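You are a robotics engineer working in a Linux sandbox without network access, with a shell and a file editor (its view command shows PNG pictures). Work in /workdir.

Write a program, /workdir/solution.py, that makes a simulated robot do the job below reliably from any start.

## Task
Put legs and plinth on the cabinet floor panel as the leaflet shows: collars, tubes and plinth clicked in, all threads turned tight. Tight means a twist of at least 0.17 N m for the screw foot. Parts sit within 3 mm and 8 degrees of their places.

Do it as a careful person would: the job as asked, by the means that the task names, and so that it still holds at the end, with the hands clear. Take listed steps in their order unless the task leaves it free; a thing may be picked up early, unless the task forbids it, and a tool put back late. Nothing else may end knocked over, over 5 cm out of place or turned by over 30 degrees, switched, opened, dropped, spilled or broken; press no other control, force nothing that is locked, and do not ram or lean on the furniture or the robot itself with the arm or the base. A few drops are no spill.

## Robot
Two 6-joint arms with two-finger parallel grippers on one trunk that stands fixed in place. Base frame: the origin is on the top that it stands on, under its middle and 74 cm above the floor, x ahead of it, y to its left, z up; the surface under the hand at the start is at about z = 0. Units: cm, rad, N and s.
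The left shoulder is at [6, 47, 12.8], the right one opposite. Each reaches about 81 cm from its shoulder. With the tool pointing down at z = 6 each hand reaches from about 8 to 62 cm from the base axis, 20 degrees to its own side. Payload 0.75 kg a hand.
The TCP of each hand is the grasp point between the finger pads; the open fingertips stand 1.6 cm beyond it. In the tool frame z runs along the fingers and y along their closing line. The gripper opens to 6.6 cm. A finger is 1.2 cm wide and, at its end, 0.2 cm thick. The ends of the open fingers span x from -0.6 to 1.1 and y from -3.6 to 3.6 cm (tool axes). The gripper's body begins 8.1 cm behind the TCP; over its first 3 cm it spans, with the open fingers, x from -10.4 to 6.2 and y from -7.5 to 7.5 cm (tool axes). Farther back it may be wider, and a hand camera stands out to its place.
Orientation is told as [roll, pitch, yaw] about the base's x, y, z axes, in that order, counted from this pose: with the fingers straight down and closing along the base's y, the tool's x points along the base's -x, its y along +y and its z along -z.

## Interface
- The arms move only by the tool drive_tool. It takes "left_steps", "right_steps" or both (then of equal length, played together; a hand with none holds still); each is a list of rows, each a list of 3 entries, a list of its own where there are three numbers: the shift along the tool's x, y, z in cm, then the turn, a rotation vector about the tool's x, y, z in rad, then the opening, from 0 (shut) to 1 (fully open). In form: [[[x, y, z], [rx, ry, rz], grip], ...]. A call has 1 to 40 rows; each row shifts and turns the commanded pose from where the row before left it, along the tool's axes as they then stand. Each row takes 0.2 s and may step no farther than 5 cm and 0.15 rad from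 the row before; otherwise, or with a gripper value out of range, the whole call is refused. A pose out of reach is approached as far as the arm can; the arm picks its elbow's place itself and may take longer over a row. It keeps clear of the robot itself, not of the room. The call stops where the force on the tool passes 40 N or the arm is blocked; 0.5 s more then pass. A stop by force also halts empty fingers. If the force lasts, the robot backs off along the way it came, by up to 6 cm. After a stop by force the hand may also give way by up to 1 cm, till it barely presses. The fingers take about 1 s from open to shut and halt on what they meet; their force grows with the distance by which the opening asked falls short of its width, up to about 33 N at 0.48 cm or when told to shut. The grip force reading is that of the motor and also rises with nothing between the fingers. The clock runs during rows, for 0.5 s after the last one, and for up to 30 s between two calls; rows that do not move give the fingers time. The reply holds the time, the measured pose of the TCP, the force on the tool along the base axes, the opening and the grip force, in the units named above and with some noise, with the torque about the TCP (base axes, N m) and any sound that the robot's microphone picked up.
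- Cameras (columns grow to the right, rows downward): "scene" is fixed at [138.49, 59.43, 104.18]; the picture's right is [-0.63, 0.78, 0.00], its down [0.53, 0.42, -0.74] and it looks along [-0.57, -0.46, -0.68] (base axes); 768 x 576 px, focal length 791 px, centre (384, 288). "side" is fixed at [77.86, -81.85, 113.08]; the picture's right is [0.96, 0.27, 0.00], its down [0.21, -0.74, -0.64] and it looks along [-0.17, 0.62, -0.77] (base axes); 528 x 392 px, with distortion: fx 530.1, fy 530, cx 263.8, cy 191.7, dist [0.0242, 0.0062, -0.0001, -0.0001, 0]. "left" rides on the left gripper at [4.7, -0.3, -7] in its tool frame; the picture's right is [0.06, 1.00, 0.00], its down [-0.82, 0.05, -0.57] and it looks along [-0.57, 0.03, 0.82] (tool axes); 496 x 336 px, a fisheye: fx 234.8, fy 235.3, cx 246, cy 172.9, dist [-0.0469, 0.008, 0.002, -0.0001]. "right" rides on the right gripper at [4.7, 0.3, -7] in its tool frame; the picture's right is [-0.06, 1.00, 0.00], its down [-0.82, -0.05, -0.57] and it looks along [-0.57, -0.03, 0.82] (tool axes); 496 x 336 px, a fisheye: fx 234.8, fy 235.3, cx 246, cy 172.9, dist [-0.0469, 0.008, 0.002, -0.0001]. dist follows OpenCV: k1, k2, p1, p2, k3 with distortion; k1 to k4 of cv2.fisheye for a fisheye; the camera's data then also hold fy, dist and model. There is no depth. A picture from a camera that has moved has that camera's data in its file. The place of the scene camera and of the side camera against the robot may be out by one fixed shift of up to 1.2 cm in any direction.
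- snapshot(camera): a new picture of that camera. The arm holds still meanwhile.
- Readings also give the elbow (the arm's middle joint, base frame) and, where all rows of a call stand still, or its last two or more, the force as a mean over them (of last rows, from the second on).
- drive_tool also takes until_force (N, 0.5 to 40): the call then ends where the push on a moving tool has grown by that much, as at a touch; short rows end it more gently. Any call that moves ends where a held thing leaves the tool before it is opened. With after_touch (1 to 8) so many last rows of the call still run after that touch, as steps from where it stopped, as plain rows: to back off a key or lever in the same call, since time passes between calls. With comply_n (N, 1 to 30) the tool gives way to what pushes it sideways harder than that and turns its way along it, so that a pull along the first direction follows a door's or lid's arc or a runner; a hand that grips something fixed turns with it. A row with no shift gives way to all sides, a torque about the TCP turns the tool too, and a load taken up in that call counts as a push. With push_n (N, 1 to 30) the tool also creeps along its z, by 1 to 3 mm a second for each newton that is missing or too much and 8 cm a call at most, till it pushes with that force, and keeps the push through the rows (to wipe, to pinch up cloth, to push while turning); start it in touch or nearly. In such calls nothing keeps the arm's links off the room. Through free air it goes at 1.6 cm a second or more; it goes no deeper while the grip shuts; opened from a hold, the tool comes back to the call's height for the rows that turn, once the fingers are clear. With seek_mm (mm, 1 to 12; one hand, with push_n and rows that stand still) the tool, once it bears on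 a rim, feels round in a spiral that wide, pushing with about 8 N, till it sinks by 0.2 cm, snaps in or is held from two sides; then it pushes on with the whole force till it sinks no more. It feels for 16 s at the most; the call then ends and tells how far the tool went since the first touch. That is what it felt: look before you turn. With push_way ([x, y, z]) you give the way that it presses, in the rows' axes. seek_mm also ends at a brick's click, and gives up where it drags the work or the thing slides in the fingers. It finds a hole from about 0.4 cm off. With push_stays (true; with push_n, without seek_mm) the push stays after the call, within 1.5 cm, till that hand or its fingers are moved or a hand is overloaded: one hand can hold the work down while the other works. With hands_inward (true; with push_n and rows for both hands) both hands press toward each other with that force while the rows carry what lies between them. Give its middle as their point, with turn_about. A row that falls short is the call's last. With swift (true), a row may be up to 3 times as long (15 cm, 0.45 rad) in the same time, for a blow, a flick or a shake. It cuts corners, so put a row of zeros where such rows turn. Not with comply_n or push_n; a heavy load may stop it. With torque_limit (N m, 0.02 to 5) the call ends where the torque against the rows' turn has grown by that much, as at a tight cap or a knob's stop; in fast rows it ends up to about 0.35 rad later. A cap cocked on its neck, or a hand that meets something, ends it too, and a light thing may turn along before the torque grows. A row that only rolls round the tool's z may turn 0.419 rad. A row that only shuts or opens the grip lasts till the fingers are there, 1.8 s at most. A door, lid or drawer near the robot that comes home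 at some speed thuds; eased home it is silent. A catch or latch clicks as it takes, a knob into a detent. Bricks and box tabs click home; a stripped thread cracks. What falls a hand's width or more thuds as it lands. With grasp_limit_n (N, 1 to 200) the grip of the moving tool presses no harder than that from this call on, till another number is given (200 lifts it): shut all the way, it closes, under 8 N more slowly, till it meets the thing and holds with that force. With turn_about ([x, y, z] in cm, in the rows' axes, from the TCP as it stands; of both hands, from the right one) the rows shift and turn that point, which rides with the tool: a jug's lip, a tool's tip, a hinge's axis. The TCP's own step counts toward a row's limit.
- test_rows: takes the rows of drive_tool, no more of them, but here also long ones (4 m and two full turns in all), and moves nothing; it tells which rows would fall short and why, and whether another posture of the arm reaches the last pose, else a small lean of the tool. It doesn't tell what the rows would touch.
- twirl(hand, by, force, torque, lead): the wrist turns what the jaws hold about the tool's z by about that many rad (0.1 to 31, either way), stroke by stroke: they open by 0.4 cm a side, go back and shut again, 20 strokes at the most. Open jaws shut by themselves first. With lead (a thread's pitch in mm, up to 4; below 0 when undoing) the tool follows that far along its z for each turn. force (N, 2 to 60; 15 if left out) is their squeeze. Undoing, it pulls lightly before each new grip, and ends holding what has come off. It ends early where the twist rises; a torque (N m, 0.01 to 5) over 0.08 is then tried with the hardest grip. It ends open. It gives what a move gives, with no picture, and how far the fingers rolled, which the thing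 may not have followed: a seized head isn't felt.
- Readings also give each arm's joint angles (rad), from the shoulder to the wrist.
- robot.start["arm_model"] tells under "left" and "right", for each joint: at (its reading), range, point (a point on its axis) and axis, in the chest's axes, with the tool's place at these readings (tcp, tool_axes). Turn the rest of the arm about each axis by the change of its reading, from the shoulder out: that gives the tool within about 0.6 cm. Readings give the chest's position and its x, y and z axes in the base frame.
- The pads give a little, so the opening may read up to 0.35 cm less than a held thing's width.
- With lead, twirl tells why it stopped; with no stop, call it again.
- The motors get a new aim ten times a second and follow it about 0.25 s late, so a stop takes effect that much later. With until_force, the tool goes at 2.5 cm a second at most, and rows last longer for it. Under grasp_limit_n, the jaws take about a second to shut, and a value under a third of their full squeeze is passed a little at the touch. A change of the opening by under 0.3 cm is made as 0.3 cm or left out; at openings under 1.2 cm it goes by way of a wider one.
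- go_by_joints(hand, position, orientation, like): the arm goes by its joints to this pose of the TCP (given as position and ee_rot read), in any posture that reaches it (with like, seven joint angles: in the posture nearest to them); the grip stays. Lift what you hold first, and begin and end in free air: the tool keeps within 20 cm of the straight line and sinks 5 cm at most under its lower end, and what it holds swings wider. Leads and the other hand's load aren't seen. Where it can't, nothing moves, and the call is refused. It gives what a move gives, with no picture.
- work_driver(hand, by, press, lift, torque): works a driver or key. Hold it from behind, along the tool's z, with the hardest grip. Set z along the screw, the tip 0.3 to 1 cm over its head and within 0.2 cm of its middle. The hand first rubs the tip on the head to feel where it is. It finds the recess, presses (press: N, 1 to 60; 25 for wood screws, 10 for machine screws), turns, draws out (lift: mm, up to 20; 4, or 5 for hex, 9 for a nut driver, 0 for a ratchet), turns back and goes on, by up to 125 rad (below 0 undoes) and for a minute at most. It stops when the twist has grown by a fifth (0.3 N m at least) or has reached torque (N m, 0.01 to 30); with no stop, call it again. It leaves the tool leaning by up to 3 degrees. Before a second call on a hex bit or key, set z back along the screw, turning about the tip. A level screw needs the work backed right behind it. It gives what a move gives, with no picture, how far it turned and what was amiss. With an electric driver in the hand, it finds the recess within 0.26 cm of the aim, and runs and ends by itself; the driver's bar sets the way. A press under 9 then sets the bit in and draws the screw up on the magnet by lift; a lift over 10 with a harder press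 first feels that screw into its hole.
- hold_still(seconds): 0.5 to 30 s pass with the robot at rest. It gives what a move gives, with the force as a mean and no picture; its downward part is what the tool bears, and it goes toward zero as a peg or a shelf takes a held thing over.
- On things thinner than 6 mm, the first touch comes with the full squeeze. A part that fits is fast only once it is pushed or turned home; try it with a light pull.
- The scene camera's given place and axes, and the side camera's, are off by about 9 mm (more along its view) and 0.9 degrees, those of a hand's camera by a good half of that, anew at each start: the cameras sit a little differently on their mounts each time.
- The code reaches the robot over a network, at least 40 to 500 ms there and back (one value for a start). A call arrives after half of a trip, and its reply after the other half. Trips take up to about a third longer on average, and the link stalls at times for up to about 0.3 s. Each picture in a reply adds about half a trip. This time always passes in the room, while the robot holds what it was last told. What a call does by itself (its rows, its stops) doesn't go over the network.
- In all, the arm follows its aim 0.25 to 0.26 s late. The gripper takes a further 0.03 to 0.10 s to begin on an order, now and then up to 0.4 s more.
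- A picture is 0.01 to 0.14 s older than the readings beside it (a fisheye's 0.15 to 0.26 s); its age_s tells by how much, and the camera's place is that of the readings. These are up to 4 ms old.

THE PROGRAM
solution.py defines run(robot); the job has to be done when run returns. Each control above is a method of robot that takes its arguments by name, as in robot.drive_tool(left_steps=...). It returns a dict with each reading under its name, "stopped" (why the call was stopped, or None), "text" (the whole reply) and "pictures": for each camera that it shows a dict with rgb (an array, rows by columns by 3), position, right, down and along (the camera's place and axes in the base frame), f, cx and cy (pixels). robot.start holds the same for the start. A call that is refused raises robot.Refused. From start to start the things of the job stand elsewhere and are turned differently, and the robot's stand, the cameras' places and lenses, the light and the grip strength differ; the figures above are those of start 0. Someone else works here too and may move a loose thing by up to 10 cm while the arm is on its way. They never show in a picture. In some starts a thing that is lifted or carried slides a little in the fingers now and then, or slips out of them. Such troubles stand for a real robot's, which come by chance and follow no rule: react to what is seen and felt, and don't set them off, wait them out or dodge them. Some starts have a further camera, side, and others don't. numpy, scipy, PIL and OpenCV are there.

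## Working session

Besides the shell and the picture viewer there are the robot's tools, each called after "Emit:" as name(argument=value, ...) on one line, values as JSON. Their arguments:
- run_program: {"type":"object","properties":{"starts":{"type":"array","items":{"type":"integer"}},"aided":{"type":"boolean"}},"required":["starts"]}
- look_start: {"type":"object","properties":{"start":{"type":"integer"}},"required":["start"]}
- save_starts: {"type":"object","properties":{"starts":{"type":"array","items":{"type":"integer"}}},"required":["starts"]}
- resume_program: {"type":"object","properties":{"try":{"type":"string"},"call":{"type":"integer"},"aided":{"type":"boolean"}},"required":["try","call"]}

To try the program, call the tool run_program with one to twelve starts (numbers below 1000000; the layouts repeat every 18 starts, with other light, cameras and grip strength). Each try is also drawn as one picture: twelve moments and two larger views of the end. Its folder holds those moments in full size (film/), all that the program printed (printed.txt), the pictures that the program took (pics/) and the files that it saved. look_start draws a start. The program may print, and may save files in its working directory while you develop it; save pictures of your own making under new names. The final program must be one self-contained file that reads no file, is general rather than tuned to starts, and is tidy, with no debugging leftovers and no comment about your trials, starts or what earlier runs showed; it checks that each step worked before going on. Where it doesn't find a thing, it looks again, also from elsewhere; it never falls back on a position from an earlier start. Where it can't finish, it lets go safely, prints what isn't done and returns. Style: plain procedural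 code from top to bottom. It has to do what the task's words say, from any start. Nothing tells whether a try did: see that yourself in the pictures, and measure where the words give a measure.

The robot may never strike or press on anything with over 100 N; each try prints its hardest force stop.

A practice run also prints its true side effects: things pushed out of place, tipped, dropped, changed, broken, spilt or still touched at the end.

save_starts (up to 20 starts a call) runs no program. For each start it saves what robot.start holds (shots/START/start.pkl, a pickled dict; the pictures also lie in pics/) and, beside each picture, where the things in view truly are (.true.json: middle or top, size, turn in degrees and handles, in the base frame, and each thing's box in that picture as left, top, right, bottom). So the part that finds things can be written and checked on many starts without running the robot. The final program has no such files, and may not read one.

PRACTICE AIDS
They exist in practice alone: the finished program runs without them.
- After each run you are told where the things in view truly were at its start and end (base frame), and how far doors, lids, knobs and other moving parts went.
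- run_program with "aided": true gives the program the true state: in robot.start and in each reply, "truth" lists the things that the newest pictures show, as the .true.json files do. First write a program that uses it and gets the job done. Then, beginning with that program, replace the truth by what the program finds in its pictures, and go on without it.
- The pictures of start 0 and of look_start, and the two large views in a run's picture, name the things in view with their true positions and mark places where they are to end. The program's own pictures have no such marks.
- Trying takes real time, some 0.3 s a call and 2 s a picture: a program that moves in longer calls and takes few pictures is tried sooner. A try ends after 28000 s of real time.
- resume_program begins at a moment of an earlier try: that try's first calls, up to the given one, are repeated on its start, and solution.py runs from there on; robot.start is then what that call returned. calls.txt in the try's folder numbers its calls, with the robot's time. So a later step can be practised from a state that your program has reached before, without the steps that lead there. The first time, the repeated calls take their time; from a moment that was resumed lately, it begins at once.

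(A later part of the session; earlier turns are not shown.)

```bash
cd /workdir; sed -n 520,1000p solution.py
```

```text
    clear = (render(pic, C, carried, uv)[2] < 0) & in_picture(pic, uv, 0)
    mask = cv2.resize(cv2.erode(clear.astype(np.float32), np.ones((2, 2))), (w, h))
    keep = (colour != ROOM) & (depth < 80)
    P, wanted = rays(pic, uv[keep]) @ C[:3, :3].T * depth[keep, None], np.log(COLOURS[colour[keep]] + 20)
    wanted = np.c_[wanted.mean(1), 1.5 * (wanted[:, 0] - wanted[:, 2])]
    image = np.log(pic["image"] + 20)
    image = np.dstack([image.mean(2), 1.5 * (image[..., 0] - image[..., 2]), mask])
    image = cv2.GaussianBlur(image, (0, 0), 1.5)
    random = np.random.default_rng(0)
    prior = np.linalg.inv(spread)
    mean, S = np.zeros(6), spread
    for _ in range(7):
        tries = np.vstack([mean, random.multivariate_normal(mean, S, 250)])
        at = project(pic, (P - tries[:, None, :3]) @ (rot(tries[:, 3:]) @ C[:3, :3]))
        got = sample(image, at)
        weight = got[..., 2:] * in_picture(pic, at, 0)[..., None]
        total = weight.sum(1, keepdims=True) + 1e-6
        a = got[..., :2] - (got[..., :2] * weight).sum(1, keepdims=True) / total
        b = wanted - (wanted * weight).sum(1, keepdims=True) / total
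        score = (a * b * weight).sum((1, 2)) / np.sqrt((a * a * weight).sum((1, 2)) * (b * b * weight).sum((1, 2)) + 1e-6)
        score -= 0.003 * np.einsum("ni,ij,nj->n", tries, prior, tries)
        best = tries[np.argsort(-score)[:20]]
        S = 0.7 * np.cov(best.T) + 0.3 * S
        mean = best.mean(0)
    return nudged(C, mean)


def fit_mount(pic, mount, width):
    """Where the hand's camera really sits, told by the outline of the fingers, and the share of it that was found."""
    blades = [{"kind": "blade", "T": f["T"], "shape": [dict(f["shape"][0], colour=BLACK)]} for f in fingers(np.eye(4), width)]
    edges = visible_edges(pic, mount, blades, [0, 1])
    P = np.array([put(blades[k]["T"], p) for k, p in zip(edges["owner"], edges["local"])])
    outward = np.where(edges["sides"][:, :1] == BLACK, 3, -3) * edges["normal"]
    grey = np.log(cv2.GaussianBlur(pic["image"].mean(2), (0, 0), 1.5) + 20)
    span = np.arange(-1.8, 1.81, 0.15)
    tries = np.stack(np.meshgrid(span, span, span), -1).reshape(-1, 3)
    uv = project(pic, (P - mount[:3, 3] - tries[:, None]) @ mount[:3, :3])
    score = np.clip(sample(grey, uv + outward) - sample(grey, uv - outward), -1, 0.8).mean(1)
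    best = score.argmax()
    pic = dict(pic, colours=COLOURS.copy())
    pic["colours"][[BLACK, ROOM]] = np.median(sample(pic["image"], np.stack([uv[best] - outward, uv[best] + outward])), 1)
    mount = fit(pic, shifted(mount, tries[best]), blades, covariance(0.5, 0.005), reaches=(8, 5, 3, 2, 2))[0]
    edges = visible_edges(pic, mount, blades, [0, 1])
    if len(edges["uv"]) < 5:
        return mount, 0.0
    offset, found = find_edges(pic, edges, 2)
    return mount, np.mean(found & (np.abs(offset) < 1))


# ---------------------------------------------------------------- finding the kit and its loose parts

KIT = {"collar": 4, "tube": 4, "clip": 2, "foot": 4}


def guess_panel(pic, C):
    """The poses at which the picture, seen from above, is most like a white panel on a darker ground."""
    xs, ys, span = np.arange(-5, 115, 0.5), np.arange(-75, 75, 0.5), np.arange(-30, 30.1, 0.5)
    uv = project(pic, put(inv(C), np.stack(np.broadcast_arrays(xs[:, None], ys, PANEL_TOP), -1)))
    image = np.log(sample(pic["image"].mean(2), uv) + 20)
    image += np.random.default_rng(0).normal(0, 0.05, image.shape).astype(np.float32)
    yaws, scores, poses = np.radians(np.arange(0, 360, 4)), [], []
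    for yaw in yaws:
        x, y, _ = np.moveaxis(np.stack(np.broadcast_arrays(span[:, None], span, 0), -1) @ rot(UP * yaw), -1, 0)
        white, ground = (np.abs(x) < 10.5) & (np.abs(y) < 19), (x > -16) & (x < 11.5) & (np.abs(y) < 24)
        scores.append(cv2.matchTemplate(image, np.float32(white), cv2.TM_CCOEFF_NORMED, mask=np.float32(ground)))
    scores = np.nan_to_num(scores)
    for _ in range(6):
        k, i, j = np.unravel_index(scores.argmax(), scores.shape)
        scores[:, max(i - 24, 0):i + 24, max(j - 24, 0):j + 24] = -1
        poses += [pose([xs[i] + 30, ys[j] + 30, PANEL_TOP], rot(UP * (yaws[k] + flip))) for flip in (0, np.pi)]
    return poses


def find_kit(pic):
    """The panel, the board under it and the plinth in the board's stand as one picture shows them, or None."""
    spread, fits = covariance(1.2, 0.02), []
    for T in guess_panel(pic, camera_pose(pic)):
        kit = [{"kind": "board", "T": T, "shape": SHAPES["panel"] + SHAPES["board"]}]
        judge_light(pic, camera_pose(pic), kit)
        C, _, seen = fit(pic, camera_pose(pic), kit, spread, {0: level(2, 0.1)}, reaches=(16, 12, 8, 5, 3, 2, 2))
        fits.append((seen[0, 1], C, kit[0]["T"]))
    _, C, T = max(fits, key=lambda f: f[0])
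    things = [thing("panel", T), thing("board", T), thing("plinth", T @ pose(IN_STAND))]
    judge_light(pic, C, things)
    seen = fit(pic, C, things, spread, {0: level(1, 0.03), 2: level(0.5, 0.005)})[2]
    return things if share(seen[0]) > 0.55 and seen[:, 1].sum() > 60 else None


def footing(job, P):
    """Points brought down on what they stand on: the panel, the mat or the table."""
    P = P * [1, 1, 0] + (job["board"]["T"][2, 3] - PANEL_TOP) * UP
    for t, solid in ((job["board"], SHAPES["board"][1]), (job["panel"], SHAPES["panel"][0])):
        p = put(inv(t["T"]), P)[..., :2]
        P[((p > solid["low"][:2]) & (p < solid["high"][:2])).all(-1), 2] = t["T"][2, 3] + solid["high"][2]
    return P


def ground(job, step):
    """A grid of points on and round the board."""
    x, y = np.meshgrid(np.arange(-29, 18, step), np.arange(-56, 56, step))
    return footing(job, put(job["board"]["T"], np.dstack([x, y, 0 * x])))


def sight(view):
    """A view with an image of its brightness, and of how far off the known things lie behind each pixel."""
    pic, C, things = view
    h, w = pic["rgb"].shape[:2]
    depth, colour, _ = render(pic, C, things, pixel_grid(pic, 4))
    depth = np.where(cv2.dilate(np.uint8(colour == FINGER), np.ones((5, 5))), 0, depth)
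    bright = (cv2.GaussianBlur(pic["image"], (0, 0), 0.7) / pic["gain"]).mean(2)
    return pic, C, np.float32(np.dstack([bright, cv2.resize(np.float32(depth), (w, h), interpolation=cv2.INTER_NEAREST)]))


def brightness(seen_from, P):
    """How bright a table of points shows, and which of them are in plain view."""
    pic, C, image = seen_from
    p = put(inv(C), P)
    uv = project(pic, p)
    got = sample(image, uv)
    return got[..., 0], in_picture(pic, uv) & (np.linalg.norm(p, axis=-1) < got[..., 1])


def blackness(sights, P):
    """For rows of points: the sum of how black each is in the view that shows it least so, and how many are seen at all."""
    least, seen = np.ones(P.shape[:-1]), np.zeros(P.shape[:-1], bool)
    for bright, sees in (brightness(s, P) for s in sights):
        least, seen = np.where(sees, np.minimum(least, np.clip((82 - bright) / 24, 0, 1)), least), seen | sees
    return (least * seen).sum(1), seen.sum(1)


def black_bodies(job, sights, kind):
    """Places, and how well the views show a part's body there as black and the air close round it as not."""
    around = np.random.default_rng(0).uniform([-4, -4, 0.2], [4, 4, 9.5], (30000, 3))
    d = distance([thing(kind, np.eye(4))], around)
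    body, air = around[(d > -0.45) & (d < -0.12)][:100], around[(d > 0.4) & (d < 1.1)][:120]
    P = ground(job, 0.6).reshape(-1, 3)
    black, seen = blackness(sights, P[:, None] + body[:12])
    P = P[np.argsort(np.maximum(0.3 * seen, 2) - black)[:3000]]
    (a, m), (b, n) = (blackness(sights, P[:, None] + points) for points in (body, air))
    return P, a / np.maximum(m, 50) - b / np.maximum(n, 1)


def rings(job, sights):
    """Places, and how well the views show edges along the two rims of a clip that lies there."""
    step, rim = 0.125, SHAPES["clip"][0]
    P, span = ground(job, step), np.arange(-20, 21) * step
    z = span + 1j * span[:, None]
    band = np.exp(-(np.minimum(abs(abs(z) - rim["r"]), abs(abs(z) - rim["bore"])) / 0.12) ** 2)
    kernel = band / band.sum() * np.exp(2j * np.angle(z))
    total, count = 0, 1
    for bright, sees in (brightness(s, P + rim["z"][1] * UP) for s in sights):
        dy, dx = np.gradient(np.log(bright + 20))
        field = np.exp(2j * np.arctan2(dy, dx)) * np.minimum(np.hypot(dx, dy) / 0.04, 1) * sees
        total = total + cv2.filter2D(field.real, -1, kernel.real) + cv2.filter2D(field.imag, -1, kernel.imag)
        count = count + cv2.filter2D(sees * 1.0, -1, abs(kernel))
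    return P[::2, ::2].reshape(-1, 3), (total / count)[::2, ::2].ravel()


def candidates(job, sights, kind):
    """The likeliest poses of standing parts of a kind."""
    P, score = rings(job, sights) if kind == "clip" else black_bodies(job, sights, kind)
    best = []
    for p in P[np.argsort(-score)][:np.sum(score > 0.15)]:
        if len(best) < 20 and apart(p, best + known_parts(job), 2.5):
            best.append(thing(kind, pose(p)))
    return best


def known_parts(job):
    return [t for t in job["things"] if t["kind"] in KIT]


def apart(p, things, least):
    return all(np.hypot(*(p - t["T"][:3, 3])[:2]) > least for t in things)


def match_outline(views, part, reach=(1.35, 1.35)):
    """Shift a part, within a reach along its own axes, to where its outline best matches all views at once.

    Returns how much of it shows there."""
    xs, ys = (np.arange(-r, r + 0.01, 0.15) for r in reach)
    shifts = np.array([(x, y, 0) for x in xs for y in ys]) @ part["T"][:3, :3].T
    total, count = np.zeros(len(shifts)), 20
    for pic, C, things in views:
        edges = visible_edges(pic, C, things + [part], [len(things)])
        if len(edges["uv"]):
            uv = project(pic, put(inv(C), put(part["T"], edges["local"]) + shifts[:, None]))
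            contrast = np.clip(0.6 * np.diff(np.log(pic["colours"][edges["sides"]].mean(2) + 20))[:, 0], -0.35, 0.35)
            a, b = (sample(pic["image"], uv + side * edges["normal"]).mean(2) + 20 for side in (-1.5, 1.5))
            total += np.clip(np.log(b / a) / np.copysign(np.maximum(abs(contrast), 0.1), contrast), -0.5, 1) @ edges["weight"]
            count += edges["weight"].sum()
    part["T"] = shifted(part["T"], shifts[total.argmax()])
    return total.max() / count


def find_again(views, group, reach, least_gain):
    """Shift a group of things to where the views show the first of them, if it matches clearly better there."""
    views, far = [(pic, C, [t for t in things if not any(t is g for g in group)]) for pic, C, things in views], dict(group[0])
    gain = [match_outline(views, far, reach) for _ in range(3)][-1] - match_outline(views, dict(group[0]), (0.15, 0.15))
    shift = (far["T"] - group[0]["T"])[:3, 3]
    if gain > least_gain:
        for t in group:
            t["T"] = shifted(t["T"], shift)


def find_panel_again(job):
    """Follow the panel, with all that sits in it, if the scene camera shows that it has been moved."""
    pic = snapshot(job, "scene")
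    judge_light(pic, job["scene"], job["things"])
    find_again([(pic, job["scene"], job["things"])], [job["panel"]] + [t for t in job["things"] if "hole" in t], (10.5, 10.5), 0.1)


def missing(job, kind):
    return KIT[kind] - sum(t["kind"] == kind for t in job["things"])


def find_parts(job, views):
    """Add the loose parts that the views show to the job's things, as many as are missing of each kind."""
    sights = [sight(view) for view in views]
    parts = [part for kind in KIT if missing(job, kind) for part in candidates(job, sights, kind)]
    for score, part in sorted(((match_outline(views, part), part) for part in parts), key=lambda pair: -pair[0]):
        kind = part["kind"]
        if score > 0.3 and missing(job, kind) and apart(part["T"][:3, 3], known_parts(job), 3.2):
            turned = [thing(kind, pose(part["T"][:3, 3], rot(UP * yaw))) for yaw in np.radians(np.arange(0, 360, 15 if kind == "clip" else 360))]
            scores = [match_outline(views, t) for t in turned]
            if max(scores) > (0.42 if kind == "clip" else 0.52):
                part = dict(turned[np.argmax(scores)], spread=level(0.3, 0.15 if kind == "clip" else 1e-3))
                for things in [job["things"]] + [view[2] for view in views]:
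                    things.append(part)


# ---------------------------------------------------------------- knowing where a hand really is

class Setback(Exception):
    """A step went otherwise than planned."""


def succeeds(action, *arguments):
    """Carry out an action, and tell of any trouble instead of passing it on."""
    try:
        action(*arguments)
        return True
    except Exception as trouble:
        print(f"Setback: {trouble}.")
        return False


HANDS = ("left", "right")
FULL_WIDTH = 6.6
# What is unknown of an arm: its joints' offsets, a nudge of its base and a nudge of its tool.
ARM_SPREAD = np.r_[0.015, 0.025, 0.04, 0.06, 0.06, 0.06, 2.0, 2.0, 1.5, 0.008, 0.008, 0.02, [0.3] * 3, [0.015] * 3]


def corrected_model(model, errors):
    base = nudged(pose(model["points"][1]), errors[6:12]) @ pose(-model["points"][1])
    return {"at": model["at"] - errors[:6], "range": model["range"], "points": put(base, model["points"]),
            "axes": model["axes"] @ base[:3, :3].T, "tool": base @ model["tool"] @ pose(errors[12:15], rot(errors[15:]))}


def new_arm(start, hand):
    model = arm_from_model(start["arm_model"][hand], frame(start["chest position"], start["chest axes"]))
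    q = inverse(model, read_pose(start, hand), read_joints(start, hand))[0]
    mount = inv(read_pose(start, hand)) @ camera_pose(start["pictures"][hand])
    return {"hand": hand, "model": model, "real": model, "errors": np.zeros(18), "doubt": np.diag(ARM_SPREAD ** 2),
            "q": q, "aim": q, "q_seen": q, "told_mount": mount, "mount": mount, "width": start[hand + "_width"],
            "grip": 1.0, "held": None, "in_hand": None, "as_taken": None, "way": np.zeros(6), "in_step": False, "parked": False,
            "gain": 1.0, "carry": None, "rounding": np.eye(4)}


def tool_pose(arm):
    return forward(arm["real"], arm["q"])[0]


def note(job, reply):
    """Take over the readings of a reply."""
    for arm in job["arms"].values():
        arm["q"] = inverse(arm["model"], read_pose(reply, arm["hand"]), read_joints(reply, arm["hand"]))[0]
        arm["width"] = reply[arm["hand"] + "_width"]
        if arm["held"] is not None:
            arm["held"]["T"] = tool_pose(arm) @ arm["in_hand"]
    heard = " ".join(line for line in reply["text"].split("\n") if line.startswith("heard"))
    # A part that pops out of its catch has to snap in again before another click counts.
    job["snaps"] += heard.count("snap") + heard.count("click") - heard.count("pop")
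    return reply


def camera_slopes(arm):
    C = tool_pose(arm) @ arm["mount"]
    return np.stack([gap(forward(corrected_model(arm["model"], arm["errors"] + 1e-4 * e), arm["q"])[0] @ arm["mount"], C) * 1e4
                     for e in np.eye(18)], 1)


def snapshot(job, camera):
    return picture(job["robot"].snapshot(camera=camera)["pictures"][camera])


def look(job, arm):
    """Take a picture with the hand's camera and fit the hand's pose, the panel and the loose parts to it.

    Returns the view: the picture, its camera's pose and all that it may show."""
    pic = snapshot(job, arm["hand"])
    arm["q"] = inverse(arm["model"], camera_pose(pic) @ inv(arm["told_mount"]), arm["q"])[0]
    moved = min(1.0, np.linalg.norm(arm["q"] - arm["q_seen"]))
    arm["doubt"][12:, 12:] += covariance(0.05, 0.002) * (moved + 0.05)
    arm["q_seen"] = arm["q"]
    H = camera_slopes(arm)
    spread = H @ arm["doubt"] @ H.T + covariance(0.02, 0.001)
    guess = tool_pose(arm) @ arm["mount"]
    if arm["held"] is not None:
        arm["held"]["T"] = tool_pose(arm) @ arm["in_hand"]
    things = job["things"] + fingers(tool_pose(arm), arm["width"])
    used = [k for k, t in enumerate(job["things"]) if not t.get("held")]
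    C, reaches, least_share = guess, (8, 5, 3, 2, 2), 0.19
    if np.trace(spread[3:, 3:]) > 0.015 ** 2:
        C, reaches, least_share = align_roughly(pic, guess, things, spread), (12, 8, 5, 3, 2, 2), 0.33
        things = job["things"] + fingers(C @ inv(arm["mount"]), arm["width"])
    judge_light(pic, C, things, arm["gain"])
    free = {k: things[k]["spread"] for k in used if "spread" in things[k] and "hole" not in things[k]}
    C, after, seen = fit(pic, C, things, spread, free, used, reaches)
    if share(seen) < least_share:
        arm["doubt"] += np.diag(ARM_SPREAD ** 2) / 4
        raise Setback(f"the {arm['hand']} hand's picture does not match the kit")
    for j, k in enumerate(free):
        things[k]["spread"] = after[6 + 6 * j:12 + 6 * j, 6 + 6 * j:12 + 6 * j] + level(0.03, 1e-4 if things[k]["kind"] in ROUND else 0.003)
    for t, counts in zip(things, seen):
        t["seen"] = counts
    gain = arm["doubt"] @ H.T @ np.linalg.inv(spread)
    arm["errors"] = arm["errors"] + gain @ gap(C, guess)
    arm["doubt"] = arm["doubt"] - gain @ (spread - after[:6, :6]) @ gain.T
    arm["real"], arm["gain"] = corrected_model(arm["model"], arm["errors"]), pic["gain"]
    return pic, C, job["things"] + fingers(C @ inv(arm["mount"]), arm["width"])


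def look_from_afar(job, camera):
    """Take a picture with a fixed camera and fit that camera's pose and the panel's to it. Returns the view."""
    pic, things = snapshot(job, camera), list(job["things"])
    judge_light(pic, camera_pose(pic), things)
    used = [k for k, t in enumerate(things) if not t.get("held")]
    C, _, seen = fit(pic, camera_pose(pic), things, covariance(2, 0.025), {0: job["panel"]["spread"]}, used, (24, 16, 12, 8, 5, 3, 2, 2))
    judge_light(pic, C, things)
    return pic, C, things


def number_of(things, part):
    return next(k for k, t in enumerate(things) if t is part)


def traced_share(pic, C, things, part):
    """The share of a part's outline along which the picture changes, however the part is lit."""
    edges, steps = visible_edges(pic, C, things, [number_of(things, part)]), np.arange(-6, 6.1, 0.5)
    if len(edges["uv"]) < 5:
        return 0.0
    line = np.log(sample(cv2.GaussianBlur(pic["image"], (0, 0), 0.8), edges["uv"][:, None] + edges["normal"][:, None] * steps[:, None]) + 15)
    change = np.linalg.norm(line[:, 4:] - line[:, :-4], axis=2)
    near = change[:, np.abs(steps[2:-2]) <= 1.5].max(1)
    return np.average((near > 0.06) & (near > 0.7 * change.max(1)), weights=edges["weight"])


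def black_share(pic, C, things, part):
    """The share of a part's body that the picture shows black."""
    uv = project(pic, put(inv(C) @ part["T"], outline(part, C[:3, 3])[:, :3]))
    uv = np.stack(np.meshgrid(*np.linspace(uv.min(0), uv.max(0), 40).T), -1)
    own = (render(pic, C, things, uv)[2] == number_of(things, part)) & in_picture(pic, uv)
    own = cv2.erode(own.astype(np.uint8), np.ones((3, 3))) > 0
    return np.sum(sample(pic["image"], uv).mean(2)[own] < 72 * pic["gain"].mean()) / max(own.sum(), 100)


def shows(view, part):
    """Whether a view shows the part where it is believed to be: by its edges' colours, or in shadow by its body or outline."""
    return (part["seen"][1] > max(6, 0.5 * part["seen"][0]) or part["kind"] in ROUND and black_share(*view, part) > 0.8
            or traced_share(*view, part) > (0.4 if part["kind"] == "plinth" else 0.6))


def refit(view, part, spread, reaches=(20, 14, 9, 6, 4, 3, 2, 2)):
    """Fit one part's pose to a view. Returns the covariance of that pose."""
    pic, C, things = view
    k = number_of(things, part)
    _, after, seen = fit(pic, C, things, covariance(1e-3, 1e-4), {k: spread}, [k], reaches)
    part["seen"] = seen[k]
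    return after[6:, 6:]


def slide_spread(tool, part):
    """The covariance of a held part's pose: it may slide between the pads and pivot about them, and a clip may turn."""
    T = part["T"]
    lever = T[:3, 3] - (tool @ PAD)[:3, 3]
    ways = [np.r_[tool[:3, i] * s, 0, 0, 0] for i, s in enumerate((0.2, 0.04, 0.2))]
    ways += [np.r_[np.cross(tool[:3, i], lever), tool[:3, i]] * s for i, s in enumerate((0.006, 0.06, 0.006))]
    ways += [np.r_[0, 0, 0, T[:3, 2]] * 0.04 * (part["kind"] == "clip")]
    return np.array(ways).T @ np.array(ways)


def centred(kind, in_hand):
    """A part's pose in the hand after the fingers have drawn it to their middle and set it square to them."""
    if kind == "plinth":
        turn = np.cross(in_hand[:3, 0], np.array([0, np.sign(in_hand[1, 0]), 0]))
    else:
        turn = np.cross(in_hand[:3, 2], [0, -in_hand[1, 2], 0])
    at = put(in_hand, GRIP_AT[kind])
    return pose(at * [1, 0, 1], rot(turn)) @ pose(-at) @ in_hand


def look_at_held(job, arm):
    """Look, and measure how the held part sits in the fingers."""
    part = arm["held"]
    view = look(job, arm)
    tool = view[1] @ inv(arm["mount"])
    part["T"] = tool @ arm["as_taken"]
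    spread = refit(view, part, slide_spread(tool, part))
    if part["kind"] == "plinth":
        refit(look_from_afar(job, "scene"), part, spread + covariance(0.01, 1e-4), (5, 3, 2, 2))
    arm["in_hand"] = inv(tool) @ part["T"]


# ---------------------------------------------------------------- moving soft joints

SHOULDER = np.eye(6)[1]
STIFFNESS = np.array([105.0, 260.0, 330.0, 38.0, 100.0, 5.0])


def rows_through(arm, aims, rest=0, pace=1.0):
    """The rows that take the commanded pose through the given joint angles, with `rest` still rows at the end.

    Each row is rounded as the robot takes it and makes up for the rounding before, so that no error gathers."""
    rows, T = [], forward(arm["model"], arm["aim"])[0] @ arm["rounding"]
    for aim in aims:
        start = arm["aim"]
        rates = np.array([forward(arm["model"], q)[1] @ (aim - start) for q in np.linspace(start, aim, 5)])
        shift, turn = np.linalg.norm(rates.reshape(-1, 2, 3), axis=2).max(0)
        n = int(max(shift / 3.2, turn / 0.11, np.abs(aim - start).max() / 0.11) / pace) + 1
        for i in range(1, n + 1):
            step = inv(T) @ forward(arm["model"], start + (aim - start) * i / n)[0]
            rows.append([step[:3, 3].round(2).tolist(), rotvec(step[:3, :3]).round(3).tolist(), arm["grip"]])
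            T = T @ pose(rows[-1][0], rot(rows[-1][1]))
        arm["aim"], arm["rounding"] = aim, inv(forward(arm["model"], aim)[0]) @ T
    return rows + [[[0, 0, 0], [0, 0, 0], arm["grip"]]] * rest


def play(job, arm, rows, **options):
    for i in range(0, len(rows), 40):
        try:
            reply = note(job, job["robot"].drive_tool(**{arm["hand"] + "_steps": rows[i:i + 40]}, **options))
        except job["robot"].Refused as refusal:
            arm["aim"], arm["in_step"] = arm["q"], False
            raise Setback(refusal)
        if reply["stopped"]:
            arm["aim"], arm["in_step"] = arm["q"], False
            break
    return reply


def drive(job, arm, aims, rest=0, pace=1.0, **options):
    return play(job, arm, rows_through(arm, aims, rest, pace), **options)


def get_in_step(job, arm):
    """Command a whole pose once, so that the program knows exactly where the rows' steps begin."""
    T = forward(arm["model"], arm["aim"])[0]
    try:
        note(job, job["robot"].go_by_joints(hand=arm["hand"], position=T[:3, 3].tolist(), like=np.insert(arm["aim"], 2, 0).tolist(),
                                            orientation=Rotation.from_matrix(T[:3, :3] @ TOOL_DOWN).as_euler("xyz").tolist()))
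        arm["in_step"] = True
    except job["robot"].Refused as refusal:
        print(f"Going on from the readings: {refusal}")


def set_grip(job, arm, width, rest=1, **options):
    arm["grip"] = float(np.clip(width / FULL_WIDTH, 0, 1))
    return drive(job, arm, [], rest, **options)


def slack(arm, q):
    """How far each joint's aim must lie from q to bear the arm's weight, and how far beyond that to overcome friction."""
    T = forward(arm["model"], q)[0]
    wrist = T[:3, 3] - 16 * T[:3, 2] - arm["model"]["points"][1]
    r = np.hypot(wrist[0], wrist[1])
    return (-np.array([0, 0.007 + 0.0004 * r, 0.006 + 0.00012 * r, 0, -0.002, 0]),
            np.array([0.002, 0.009 + 0.00027 * r, 0.008, 0.003, 0.004, 0.003]))


def leading_aims(arm, qs):
```

```bash
cd /workdir; sed -n 1000,1480p solution.py
```

```text
def leading_aims(arm, qs):
    """The aims for going from the first of the given joint angles through the others, each leading by the joint's friction."""
    aims = []
    for before, q in zip(qs, qs[1:]):
        weight, friction = slack(arm, q)
        arm["way"] = np.where(np.abs(q - before) > 0.002, np.sign(q - before), arm["way"])
        aims.append(q + weight + arm["way"] * friction)
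    return aims


def follow(job, arm, qs, rest=0):
    return drive(job, arm, leading_aims(arm, [arm["q"]] + qs), rest)


def follow_on(job, arm, qs, rest=0):
    """Like follow, but keeping what the joints, all but the shoulder, have lately needed beyond their usual lead."""
    weight, friction = slack(arm, arm["q"])
    beyond = (arm["aim"] - arm["q"] - weight - arm["way"] * friction) * (1 - SHOULDER)
    return drive(job, arm, [aim + beyond for aim in leading_aims(arm, [arm["q"]] + qs)], rest)


def solve(arm, T, near=None):
    q, short = inverse(arm["real"], T, arm["q"] if near is None else near)
    if not short < 1.5:
        raise Setback(f"the {arm['hand']} arm does not reach {T[:3, 3].round(1)}")
    return q


def line_to(arm, T, step=1.0):
    """Joint angles along the straight line from the tool's pose to T."""
    now, q, qs = tool_pose(arm), arm["q"], []
    d = gap(T, now)
    n = int(max(np.linalg.norm(d[:3]) / step, np.linalg.norm(d[3:]) / 0.1)) + 1
    for i in range(1, n + 1):
        q = solve(arm, nudged(now, d * i / n), q)
        qs.append(q)
    return qs


def slopes_at(arm, q, in_hand):
    """The pose of a frame that rides with the tool, and its Jacobian."""
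    T, J = forward(arm["real"], q)
    P = T @ in_hand
    return P, np.vstack([J[:3] + np.cross(J[3:].T, P[:3, 3] - T[:3, 3]).T, J[3:]])


def lowered_to(arm, in_hand, height):
    """The joint angles at which the shoulder alone has brought a frame in the hand to a height."""
    q = arm["q"]
    for _ in range(3):
        P, J = slopes_at(arm, q, in_hand)
        q = q + SHOULDER * (height - P[2, 3]) / J[2, 1]
    return q


def trim(job, arm, in_hand, goal, allowed, landing=False, tries=5):
    """Bring a frame in the hand to its goal by small moves, made as far as may be by the joints that stick least.

    With `landing` it is only lined up, so that lowering the shoulder will bring it there. Returns what is left of the way."""
    for attempt in range(tries + 1):
        P, J = slopes_at(arm, lowered_to(arm, in_hand, goal[2, 3]) if landing else arm["q"], in_hand)
        e = gap(goal, P)
        if np.abs(e / allowed).max() < 1 or attempt == tries:
            return e
        A, moving = J / allowed[:, None], np.ones(6, bool)
        for j, least in ((1, 0 if landing else 0.012), (0, 0.003), (2, 0.004), (3, 0.0015), (4, 0.0015), (5, 0.003), (5, 0)):
            step = np.linalg.solve((A * moving).T @ (A * moving) + np.diag([2e4, 3e3, 3e3, 500, 500, 500]), (A * moving).T @ (e / allowed))
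            moving[j] &= abs(step[j]) >= least
        if landing:
            step[1] = 0
        way = np.where(step != 0, np.sign(step), arm["way"])
        way[1] = np.sign(step[1])
        aim = arm["aim"] + step + (way - arm["way"]) * slack(arm, arm["q"])[1]
        arm["way"] = way
        drive(job, arm, [aim], 1)


def bear_down(job, arm, q, point, force, rest=1):
    """Aim so that the hand, held at q, presses straight down on a point with about that force."""
    T, J = forward(arm["real"], q)
    torque = -force * (J[2] + J[3:].T @ np.cross(point - T[:3, 3], UP)) / 100
    weight, friction = slack(arm, q)
    arm["way"] = SHOULDER * (force > 0)
    return drive(job, arm, [q + weight + arm["way"] * friction + torque / STIFFNESS], rest, 0.5)


def approach(azimuth, tilt):
    """The tool's axes when it points down and, by `tilt`, toward `azimuth`, with the fingers closing level."""
    return Rotation.from_euler("ZY", np.stack(np.broadcast_arrays(azimuth, -tilt), -1)).as_matrix() @ TOOL_DOWN


def bearing(arm, p):
    d = np.asarray(p)[:2] - arm["real"]["points"][1][:2]
    return np.arctan2(d[1], d[0])


def to_wrist(arm, T):
    """The way from the shoulder to the wrist with the tool at T."""
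    wrist = put(inv(arm["real"]["tool"]), arm["real"]["points"][4])
    return T[..., :3, :3] @ wrist + T[..., :3, 3] - arm["real"]["points"][1]


def stretch(arm, T):
    return np.linalg.norm(to_wrist(arm, T), axis=-1)


def posture(arm, T):
    """With the tool at T: the level direction in which the arm reaches out, and the slopes of its upper arm and forearm."""
    w = to_wrist(arm, T)
    links = np.linalg.norm(np.diff(arm["real"]["points"][[1, 2, 4]], axis=0), axis=1).sum()
    slope, fold = np.arcsin(unit(w)[..., 2]), np.arccos(np.minimum(stretch(arm, T) / links, 1))
    return unit(w * [1, 1, 0]), slope + fold, slope - fold


def elbow_clearance(job, arm, T):
    """How far the upper arm's outer end stays from the leaflet's room with the tool at T."""
    out, slope, _ = posture(arm, T)
    along = out * np.cos(slope)[..., None] + UP * np.sin(slope)[..., None]
    return np.min([distance(job["kept_clear"], arm["real"]["points"][1] + r * along) for r in (24, 30)], 0)


def wrist_bend(arm, T):
    """How far the wrist stays from straight, where it could not turn freely, while the tool comes down to T."""
    (out, _, slope), z = posture(arm, T), T[..., :3, 2]
    pitch = (z * out).sum(-1) * np.sin(slope) - z[..., 2] * np.cos(slope)
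    return np.hypot(np.cross(out, z)[..., 2], np.maximum(pitch, 0)) * (pitch > -0.2)


def held_points(arm):
    if arm["held"] is None:
        return np.zeros((0, 3))
    return put(arm["in_hand"], outline(arm["held"], np.array([0, 0, 1e3]))[::4, :3])


def obstacles(job, *but):
    return [t for t in job["things"] + job["kept_clear"] if not t.get("held") and not any(t is b for b in but)]


def clearances(job, arm, poses):
    """How far the hand and its load stay from everything at each of the tool's poses."""
    points = np.vstack([hand_points(max(arm["width"], arm["grip"] * FULL_WIDTH)), held_points(arm)])
    return distance(obstacles(job), np.array([put(T, points) for T in poses])).min(1)


def path_clearance(job, arm, qs):
    steps = [qs[0]] + [a + (b - a) * f for a, b in zip(qs, qs[1:])
                       for f in np.linspace(0, 1, int(np.abs(b - a).max() / 0.05) + 2)[1:]]
    return clearances(job, arm, [forward(arm["real"], q)[0] for q in steps]).min()


def travel(job, arm, T, rest=1, margin=2.5):
    """Go to T by the joints, raising the arm on the way as far as is needed to stay clear, and come down at the end."""
    if not arm["in_step"]:
        get_in_step(job, arm)
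    start, goal = arm["q"], solve(arm, T, np.array([bearing(arm, T[:3, 3]), 0.5, 1.2, 0, 1.2, 0]))
    margin = min(margin, path_clearance(job, arm, [start]) - 0.3, path_clearance(job, arm, [goal]) - 0.3)
    for lift in np.arange(0.05, 0.5, 0.05):
        qs = [start - (lift - 0.05) * SHOULDER, goal - lift * SHOULDER, goal][int(lift < 0.06):]
        if path_clearance(job, arm, [start] + qs) > margin:
            break
    return follow(job, arm, qs, rest)


# ---------------------------------------------------------------- choosing how to hold a part

PAD = pose([0.3, 0, 0.8])
GRIP_AT = {"collar": [0, 0, 2.9], "tube": [0, 0, 4.2], "foot": [0, 0, 3.6], "clip": [0, 0, 1.15], "plinth": [-2.2, 0, 5.3]}
GRIP_WIDTH = {"collar": 4.26, "tube": 3.33, "foot": 5.1, "clip": 4.48, "plinth": 1.2}
ROUND = ("collar", "tube", "foot")
# Over the panel's face: where a part's origin meets its seat, and where it ends.
MOUTH = {"collar": 0.0, "tube": 2.36, "clip": 8.54, "foot": 8.54, "plinth": 3.96}
HOME = {"collar": -1.0, "tube": 0.4, "clip": 2.36, "foot": 5.9, "plinth": 2.7}
SOCKET = np.array([-3.4, 0, 0])
TILTS = np.arange(0, 1.01, 0.1)
AZIMUTHS = np.radians(np.arange(0, 360, 7.5))
FULL_STRETCH = 59.6
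# What one more carry weighs against an awkward grip.
DETOUR = 1.8


def opening(kind):
    return min(FULL_WIDTH, GRIP_WIDTH[kind] + 1.8)


def grasp_poses(kind, where, azimuths, tilts):
    azimuths, tilts = np.broadcast_arrays(azimuths, tilts)
    T = np.tile(pose(put(where, GRIP_AT[kind])), (azimuths.size, 1, 1))
    T[:, :3, :3] = approach(yaw_of(where) + azimuths.ravel(), tilts.ravel())
    return (T @ inv(PAD)).reshape(azimuths.shape + (4, 4))


def least_distance(things, T, points):
    return distance(things, points @ T[:, :3, :3].transpose(0, 2, 1) + T[:, None, :3, 3]).min(1)


def hand_clearance(things, T, width):
    """For tool poses: how far the fingers' blades stay from what stands about, and the rest of the hand from everything."""
    near = [t for t in things if distance([t], T[:, :3, 3]).min() < 16]
    blades = np.vstack([BLADE_POINTS + [0, width / 2, 0], BLADE_POINTS * [1, -1, 1] - [0, width / 2, 0]])
    standing = [t for t in near if t["kind"] not in ("panel", "board") and distance([t], T[:1, :3, 3])[0] < 8]
    return np.minimum(least_distance(standing, T, blades), least_distance(near, T, hand_points(width, False)))


def grasp_costs(job, arm, part, where, rise=3.0, without=()):
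    """How awkward it is to hold a part at a pose, by azimuth from its own x axis and by tilt; the hand must also rise."""
    kind, p = part["kind"], where[:3, 3]
    T = grasp_poses(kind, where, AZIMUTHS[:, None], TILTS)
    spare = FULL_STRETCH - np.maximum(stretch(arm, T), stretch(arm, T + pose(rise * UP) - np.eye(4)))
    swing, bent = wrap(yaw_of(where) + AZIMUTHS[:, None] - bearing(arm, p)), wrist_bend(arm, T)
    elbow = elbow_clearance(job, arm, T)
    ok = (spare > 0) & (np.abs(swing) < 1.25) & (bent > 0.22) & (elbow > 1.8)
    if kind == "plinth":
        ok &= np.abs(np.cos(AZIMUTHS[:, None])) < 0.01
    cost = np.full(spare.shape, np.inf)
    if ok.any():
        things = [t for t in obstacles(job, part, *without) if "hole" not in t or np.linalg.norm(t["T"][:2, 3] - p[:2]) > 1]
        clear = hand_clearance(things, T[ok], opening(kind))
        if kind == "clip":
            feet = [t for t in job["things"] if t["kind"] == "foot" and "hole" in t]
            clear = np.minimum(clear, 2 * hand_clearance([thing("lug", where)] + feet, T[ok], GRIP_WIDTH[kind]) + 0.6)
        if kind == "plinth":
            clear = np.minimum(clear, least_distance([thing(kind, where)], T[ok], BODY_POINTS))
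        cost[ok] = np.where(clear > 0.3, 1.5 * np.maximum(2.0 - clear, 0) ** 2 + 0.25 * np.maximum(3.0 - spare[ok], 0) ** 2, np.inf)
    return cost + 0.5 * swing ** 2 + 0.6 * (TILTS - 0.25) ** 2 + 15 * np.maximum(0.45 - bent, 0) ** 2 + 0.4 * np.maximum(3.5 - elbow, 0) ** 2


def both_hands(job, part, where, **options):
    return np.array([grasp_costs(job, job["arms"][hand], part, where, **options) for hand in HANDS])


def by_grip(kind, costs):
    """Costs by what stays the same during a carry: the hand, the tilt and, unless the part is round, the azimuth."""
    return costs.min(-2, keepdims=True) if kind in ROUND else costs


def least_by_grip(kind, stops):
    return np.min([by_grip(kind, costs) for _, costs in stops], 0)


def cheapest_carry(job, part, here, goal, there):
    """The best way to take a part to a pose, given the costs of holding it where it is and there."""
    total = here + by_grip(part["kind"], there)
    h, i, k = np.unravel_index(total.argmin(), total.shape)
    j = there[h, :, k].argmin() if part["kind"] in ROUND else i
    return {"arm": job["arms"][HANDS[h]], "part": part, "goal": goal, "cost": total.min(),
            "tilt": TILTS[k], "from": AZIMUTHS[i], "to": AZIMUTHS[j], "grip": (h, i, k)}


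def loose_parts(job, kind=None):
    return [t for t in job["things"] if t["kind"] in GRIP_AT and kind in (None, t["kind"]) and "hole" not in t]


def free_spots(job, part, points):
    """The poses, at those of the points, where a part can stand apart from the others."""
    P = footing(job, points)
    others = [dict(t, shape=t["shape"][3:]) if t is job["board"] else t for t in obstacles(job, part, job["panel"])]
    free = np.min([distance(others, P + h * UP) for h in (0.5, 3.5)], 0) > 4.5
    return [pose(p, rot(UP * yaw_of(part["T"]))) for p in P[free]]


def spots_on_panel(job, part):
    points = np.array([(x, y, 0) for x in np.arange(-7.5, 6, 2.0) for y in np.arange(-8, 6.1, 1.4)])
    return free_spots(job, part, put(job["panel"]["T"], points[np.linalg.norm(points[:, None] - HOLES, axis=2).min(1) > 5]))


def spots_aside(job, part):
    """Free poses on the mat beside the panel, and on the table beside the board."""
    points = [(x, side * y, 0) for x in np.arange(-16, 9, 4.0) for y in (26, 31, 36.5, 44.5) for side in (-1, 1)]
    return free_spots(job, part, put(job["board"]["T"], points))


def relays(job, part, at_goal):
    """Stops on the panel where a part can change hands or be gripped anew, with their costs up to the goal by one more stop at most."""
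    kind, spots = part["kind"], []
    for spot in spots_on_panel(job, part):
        at_spot = both_hands(job, part, spot)
        for steps in [0] if kind in ROUND else range(len(AZIMUTHS)):
            spots.append((nudged(spot, np.r_[0, 0, 0, UP * steps * AZIMUTHS[1]]), np.roll(at_spot, -steps, 1)))
    stops = []
    for _ in range(2):
        onward = least_by_grip(kind, [(None, at_goal)] + stops)
        stops = [(spot, costs + DETOUR + (costs + onward).min()) for spot, costs in spots]
    return stops


def plan_clearing(job, parts, onward, to_beat):
    """The carry that takes a neighbour out of the way of one of the parts, if that brings the whole cost under `to_beat`."""
    options = []
    for count in (1, 2):
        for part in parts:
            near = [t for t in loose_parts(job) if t["kind"] in KIT and t is not part and not apart(t["T"][:3, 3], [part], 14)]
            for others in itertools.combinations(near, count):
                after = (both_hands(job, part, part["T"], without=others) + onward).min() + count * DETOUR
                if after < to_beat:
                    costs = [both_hands(job, other, other["T"]).min() for other in others]
                    options.append((after + min(costs), part, others, others[np.argmin(costs)]))
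        if np.isfinite(min([to_beat] + [option[0] for option in options])):
            break
    cost, part, others, other = min(options, key=lambda option: option[0], default=(np.inf, None, None, None))
    if not cost < to_beat:
        return None
    source, here, carries = other["T"], both_hands(job, other, other["T"]), []
    for spot in spots_aside(job, other):
        there = both_hands(job, other, spot)
        carry = cheapest_carry(job, other, here, spot, there)
        if carry["cost"] < to_beat:
            other["T"] = spot
            carry["cost"] += (both_hands(job, part, part["T"], without=[t for t in others if t is not other]) + onward).min()
            carry["cost"] += 0.3 * sum(min((both_hands(job, t, t["T"]) + onward).min(), 8) for t in parts if t is not part)
            carry["cost"] += 0.3 * np.minimum(there.min((0, 1))[::3], 3).sum()
            other["T"] = source
            carries.append(carry)
    return min((carry for carry in carries if np.isfinite(carry["cost"])), key=lambda carry: carry["cost"], default=None)


def plan_putting_down(job, carry):
    """The way to the handiest place where a part can be left as it is held."""
    part, here = carry["part"], np.full((len(HANDS), len(AZIMUTHS), len(TILTS)), np.inf)
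    here[carry["grip"]] = 0
    spots = spots_on_panel(job, part) + spots_aside(job, part)
    carries = [cheapest_carry(job, part, here, spot, both_hands(job, part, spot)) for spot in spots]
    return min(carries + [dict(carry, goal=carry["source"], to=carry["from"], cost=1e3)], key=lambda c: c["cost"])


def next_carry(job, parts, goal):
    """The next carry on the way of one of the parts to the goal: there, to a stop on the panel, or of a neighbour."""
    if not parts:
        raise Setback("a part is not to be found")
    kind = parts[0]["kind"]
    at_goal = both_hands(job, parts[0], goal, rise=MOUTH[kind] - HOME[kind] + 1)
    heres = [both_hands(job, part, part["T"]) for part in parts]
    stops = [(goal, at_goal)]
    if (np.array(heres) + by_grip(kind, at_goal)).min() > DETOUR and kind != "plinth":
        stops += relays(job, parts[0], at_goal)
    carry = min((cheapest_carry(job, part, here, *stop) for part, here in zip(parts, heres) for stop in stops), key=lambda c: c["cost"])
    onward = least_by_grip(kind, stops)
    if carry["cost"] > onward.min() + DETOUR:
        carry = plan_clearing(job, parts, onward, carry["cost"]) or carry
    if not np.isfinite(carry["cost"]):
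        raise Setback(f"no hand can take a {kind} to its place")
    return dict(carry, last=carry["goal"] is goal)


# ---------------------------------------------------------------- taking and setting down

# Where a part is tried on its seat in turn: away from the shoulder, and across.
PECKS = 0.22 * np.array([(0, 0, 0), (-1, 0, 0), (1, 0, 0), (0, 1, 0), (0, -1, 0), (0, 0, 0), (-1.8, 0, 0), (-1, 1, 0), (-1, -1, 0), (1, 1, 0), (1, -1, 0)])


def above(arm, T, height):
    """T raised by a height, and drawn toward the shoulder as far as the arm's reach asks for."""
    T = shifted(T, height * UP)
    a = bearing(arm, T[:3, 3])
    return shifted(T, -max(0, stretch(arm, T) - FULL_STRETCH) * 1.1 * np.array([np.cos(a), np.sin(a), 0]))


def rise(job, arm, height):
    """Lift the hand straight up, as nearly as the arm can."""
    qs = [arm["q"]]
    for h in np.linspace(0, max(height, 0.5), int(max(height, 0.5)) + 2)[1:]:
        qs.append(inverse(arm["real"], above(arm, tool_pose(arm), h), qs[-1])[0])
    follow(job, arm, qs[1:])


def lift_clear(job, arm):
    """Lift the hand straight up till it and its load are well clear of everything."""
    heights = np.arange(3, 14)
    clear = clearances(job, arm, [above(arm, tool_pose(arm), h) for h in heights])
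    rise(job, arm, heights[np.argmax(clear >= min(3, clear.max()))])


def park(job, arm):
    p = arm["model"]["points"][1] * [1, 0.78, 0] + [35, 0, 24]
    travel(job, arm, pose(p, approach(bearing(arm, p), 0)), 0)
    arm["parked"] = True


def make_way(job, arm):
    for other in job["arms"].values():
        if other is not arm and not other["parked"]:
            park(job, other)
    arm["parked"], arm["in_step"] = False, False


def look_for(job, arm, part):
    """Look, and make sure that a loose part is still there; unless the step keeps failing, also its neighbours in plain view."""
    view = look(job, arm)
    for t in loose_parts(job):
        if (t is part or t["kind"] in KIT and t["seen"][0] > 25 and job["setbacks"] < 2) and not shows(view, t):
            raise Setback(f"a {t['kind']} is not where it was seen")


def grips(arm, kind):
    return abs(arm["width"] - GRIP_WIDTH[kind] + 0.1) < 0.4


def check_hold(arm):
    if arm["width"] < 0.6:
        raise Setback(f"a {arm['held']['kind']} has slipped out of the {arm['hand']} hand")


def take_hold(job, carry, height=6):
    """Come down on a part from a height with open fingers, and grip it."""
    arm, part, azimuth, tilt = carry["arm"], carry["part"], carry["from"], carry["tilt"]
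    kind = part["kind"]
    make_way(job, arm)
    arm["grip"] = opening(kind) / FULL_WIDTH
    travel(job, arm, above(arm, grasp_poses(kind, part["T"], azimuth, tilt), height))
    look_for(job, arm, part)
    follow(job, arm, line_to(arm, above(arm, grasp_poses(kind, part["T"], azimuth, tilt), 3)), 1)
    look_for(job, arm, part)
    trim(job, arm, PAD, above(arm, grasp_poses(kind, part["T"], azimuth, tilt), 3) @ PAD, np.array([0.3, 0.3, 1, 0.05, 0.05, 0.05]), tries=3)
    follow_on(job, arm, line_to(arm, grasp_poses(kind, part["T"], azimuth, tilt)), 1)
    look_for(job, arm, part)
    trim(job, arm, PAD, grasp_poses(kind, part["T"], azimuth, tilt) @ PAD, np.array([0.2, 0.2, 0.2, 0.025, 0.025, 0.04]))
    set_grip(job, arm, 0, 1, grasp_limit_n=200)
    if not grips(arm, kind):
        raise Setback(f"the {arm['hand']} hand has no proper hold of a {kind}")
    arm["held"], arm["in_hand"], part["held"] = part, centred(kind, inv(tool_pose(arm)) @ part["T"]), True
    arm["as_taken"], arm["carry"] = arm["in_hand"], dict(carry, source=part["T"], posture=arm["q"])


def let_go(job, arm):
    part = arm["held"]
    bear_down(job, arm, arm["q"], part["T"][:3, 3], 0, 0)
    arm["held"], part["held"] = None, False
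    set_grip(job, arm, opening(part["kind"]))


def turned_to_suit(carry, goal):
    """The goal of a round part turned about its axis, so that the hand gets there from the planned side."""
    if carry["part"]["kind"] not in ROUND:
        return goal
    along = inv(carry["arm"]["in_hand"])[:3, 1]
    return pose(goal[:3, 3], rot(UP * (yaw_of(goal) + carry["to"] + np.pi / 2 - np.arctan2(along[1], along[0]))))


def bring_over(job, carry, goal, height):
    """Bring the held part to a height over a pose."""
    arm = carry["arm"]
    travel(job, arm, above(arm, turned_to_suit(carry, goal) @ inv(arm["in_hand"]), height))
    check_hold(arm)


def land(job, arm, goal, allowed, depth):
    """Line the held part up over a pose and lower it by the shoulder, to a depth under it if nothing is in the way."""
    follow(job, arm, line_to(arm, shifted(goal @ inv(arm["in_hand"]), 0.8 * UP)), 1)
    trim(job, arm, arm["in_hand"], goal, allowed, True)
    weight, friction = slack(arm, arm["q"])
    aim = arm["aim"].copy()
    aim[1] = (lowered_to(arm, arm["in_hand"], goal[2, 3] - depth) + weight + friction)[1] + 0.005
    arm["way"][1] = 1
    drive(job, arm, [aim], 1, 0.2)
    check_hold(arm)


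def set_down(job, carry):
    """Stand the held part on a free spot."""
    arm, part = carry["arm"], carry["part"]
    bring_over(job, carry, carry["goal"], 3)
    succeeds(look_at_held, job, arm)
    goal = turned_to_suit(carry, carry["goal"])
    land(job, arm, goal, np.array([0.4, 0.4, 0.4, 0.025, 0.025, 0.05]), 0.3)
    for _ in range(2):
        if part["T"][2, 3] > goal[2, 3] + 0.2:
            drive(job, arm, [arm["aim"] + 0.01 * SHOULDER], 2)
    if part["T"][2, 3] > goal[2, 3] + 1:
        job["kept_clear"].append(thing("tube", goal))
        raise Setback(f"something lies where a {part['kind']} was to stand")
    let_go(job, arm)
    part["T"] = pose(np.r_[part["T"][:2, 3], goal[2, 3]], rot(UP * yaw_of(part["T"])))
    part["spread"] = level(0.3, 1e-3 if part["kind"] in ROUND else 0.04)
    lift_clear(job, arm)


# ---------------------------------------------------------------- putting parts in their seats

# The covariance of a clip's pose on its tube.
ON_TUBE = covariance([0.03, 0.03, 0.1], [1e-3, 1e-3, 0.05])
```

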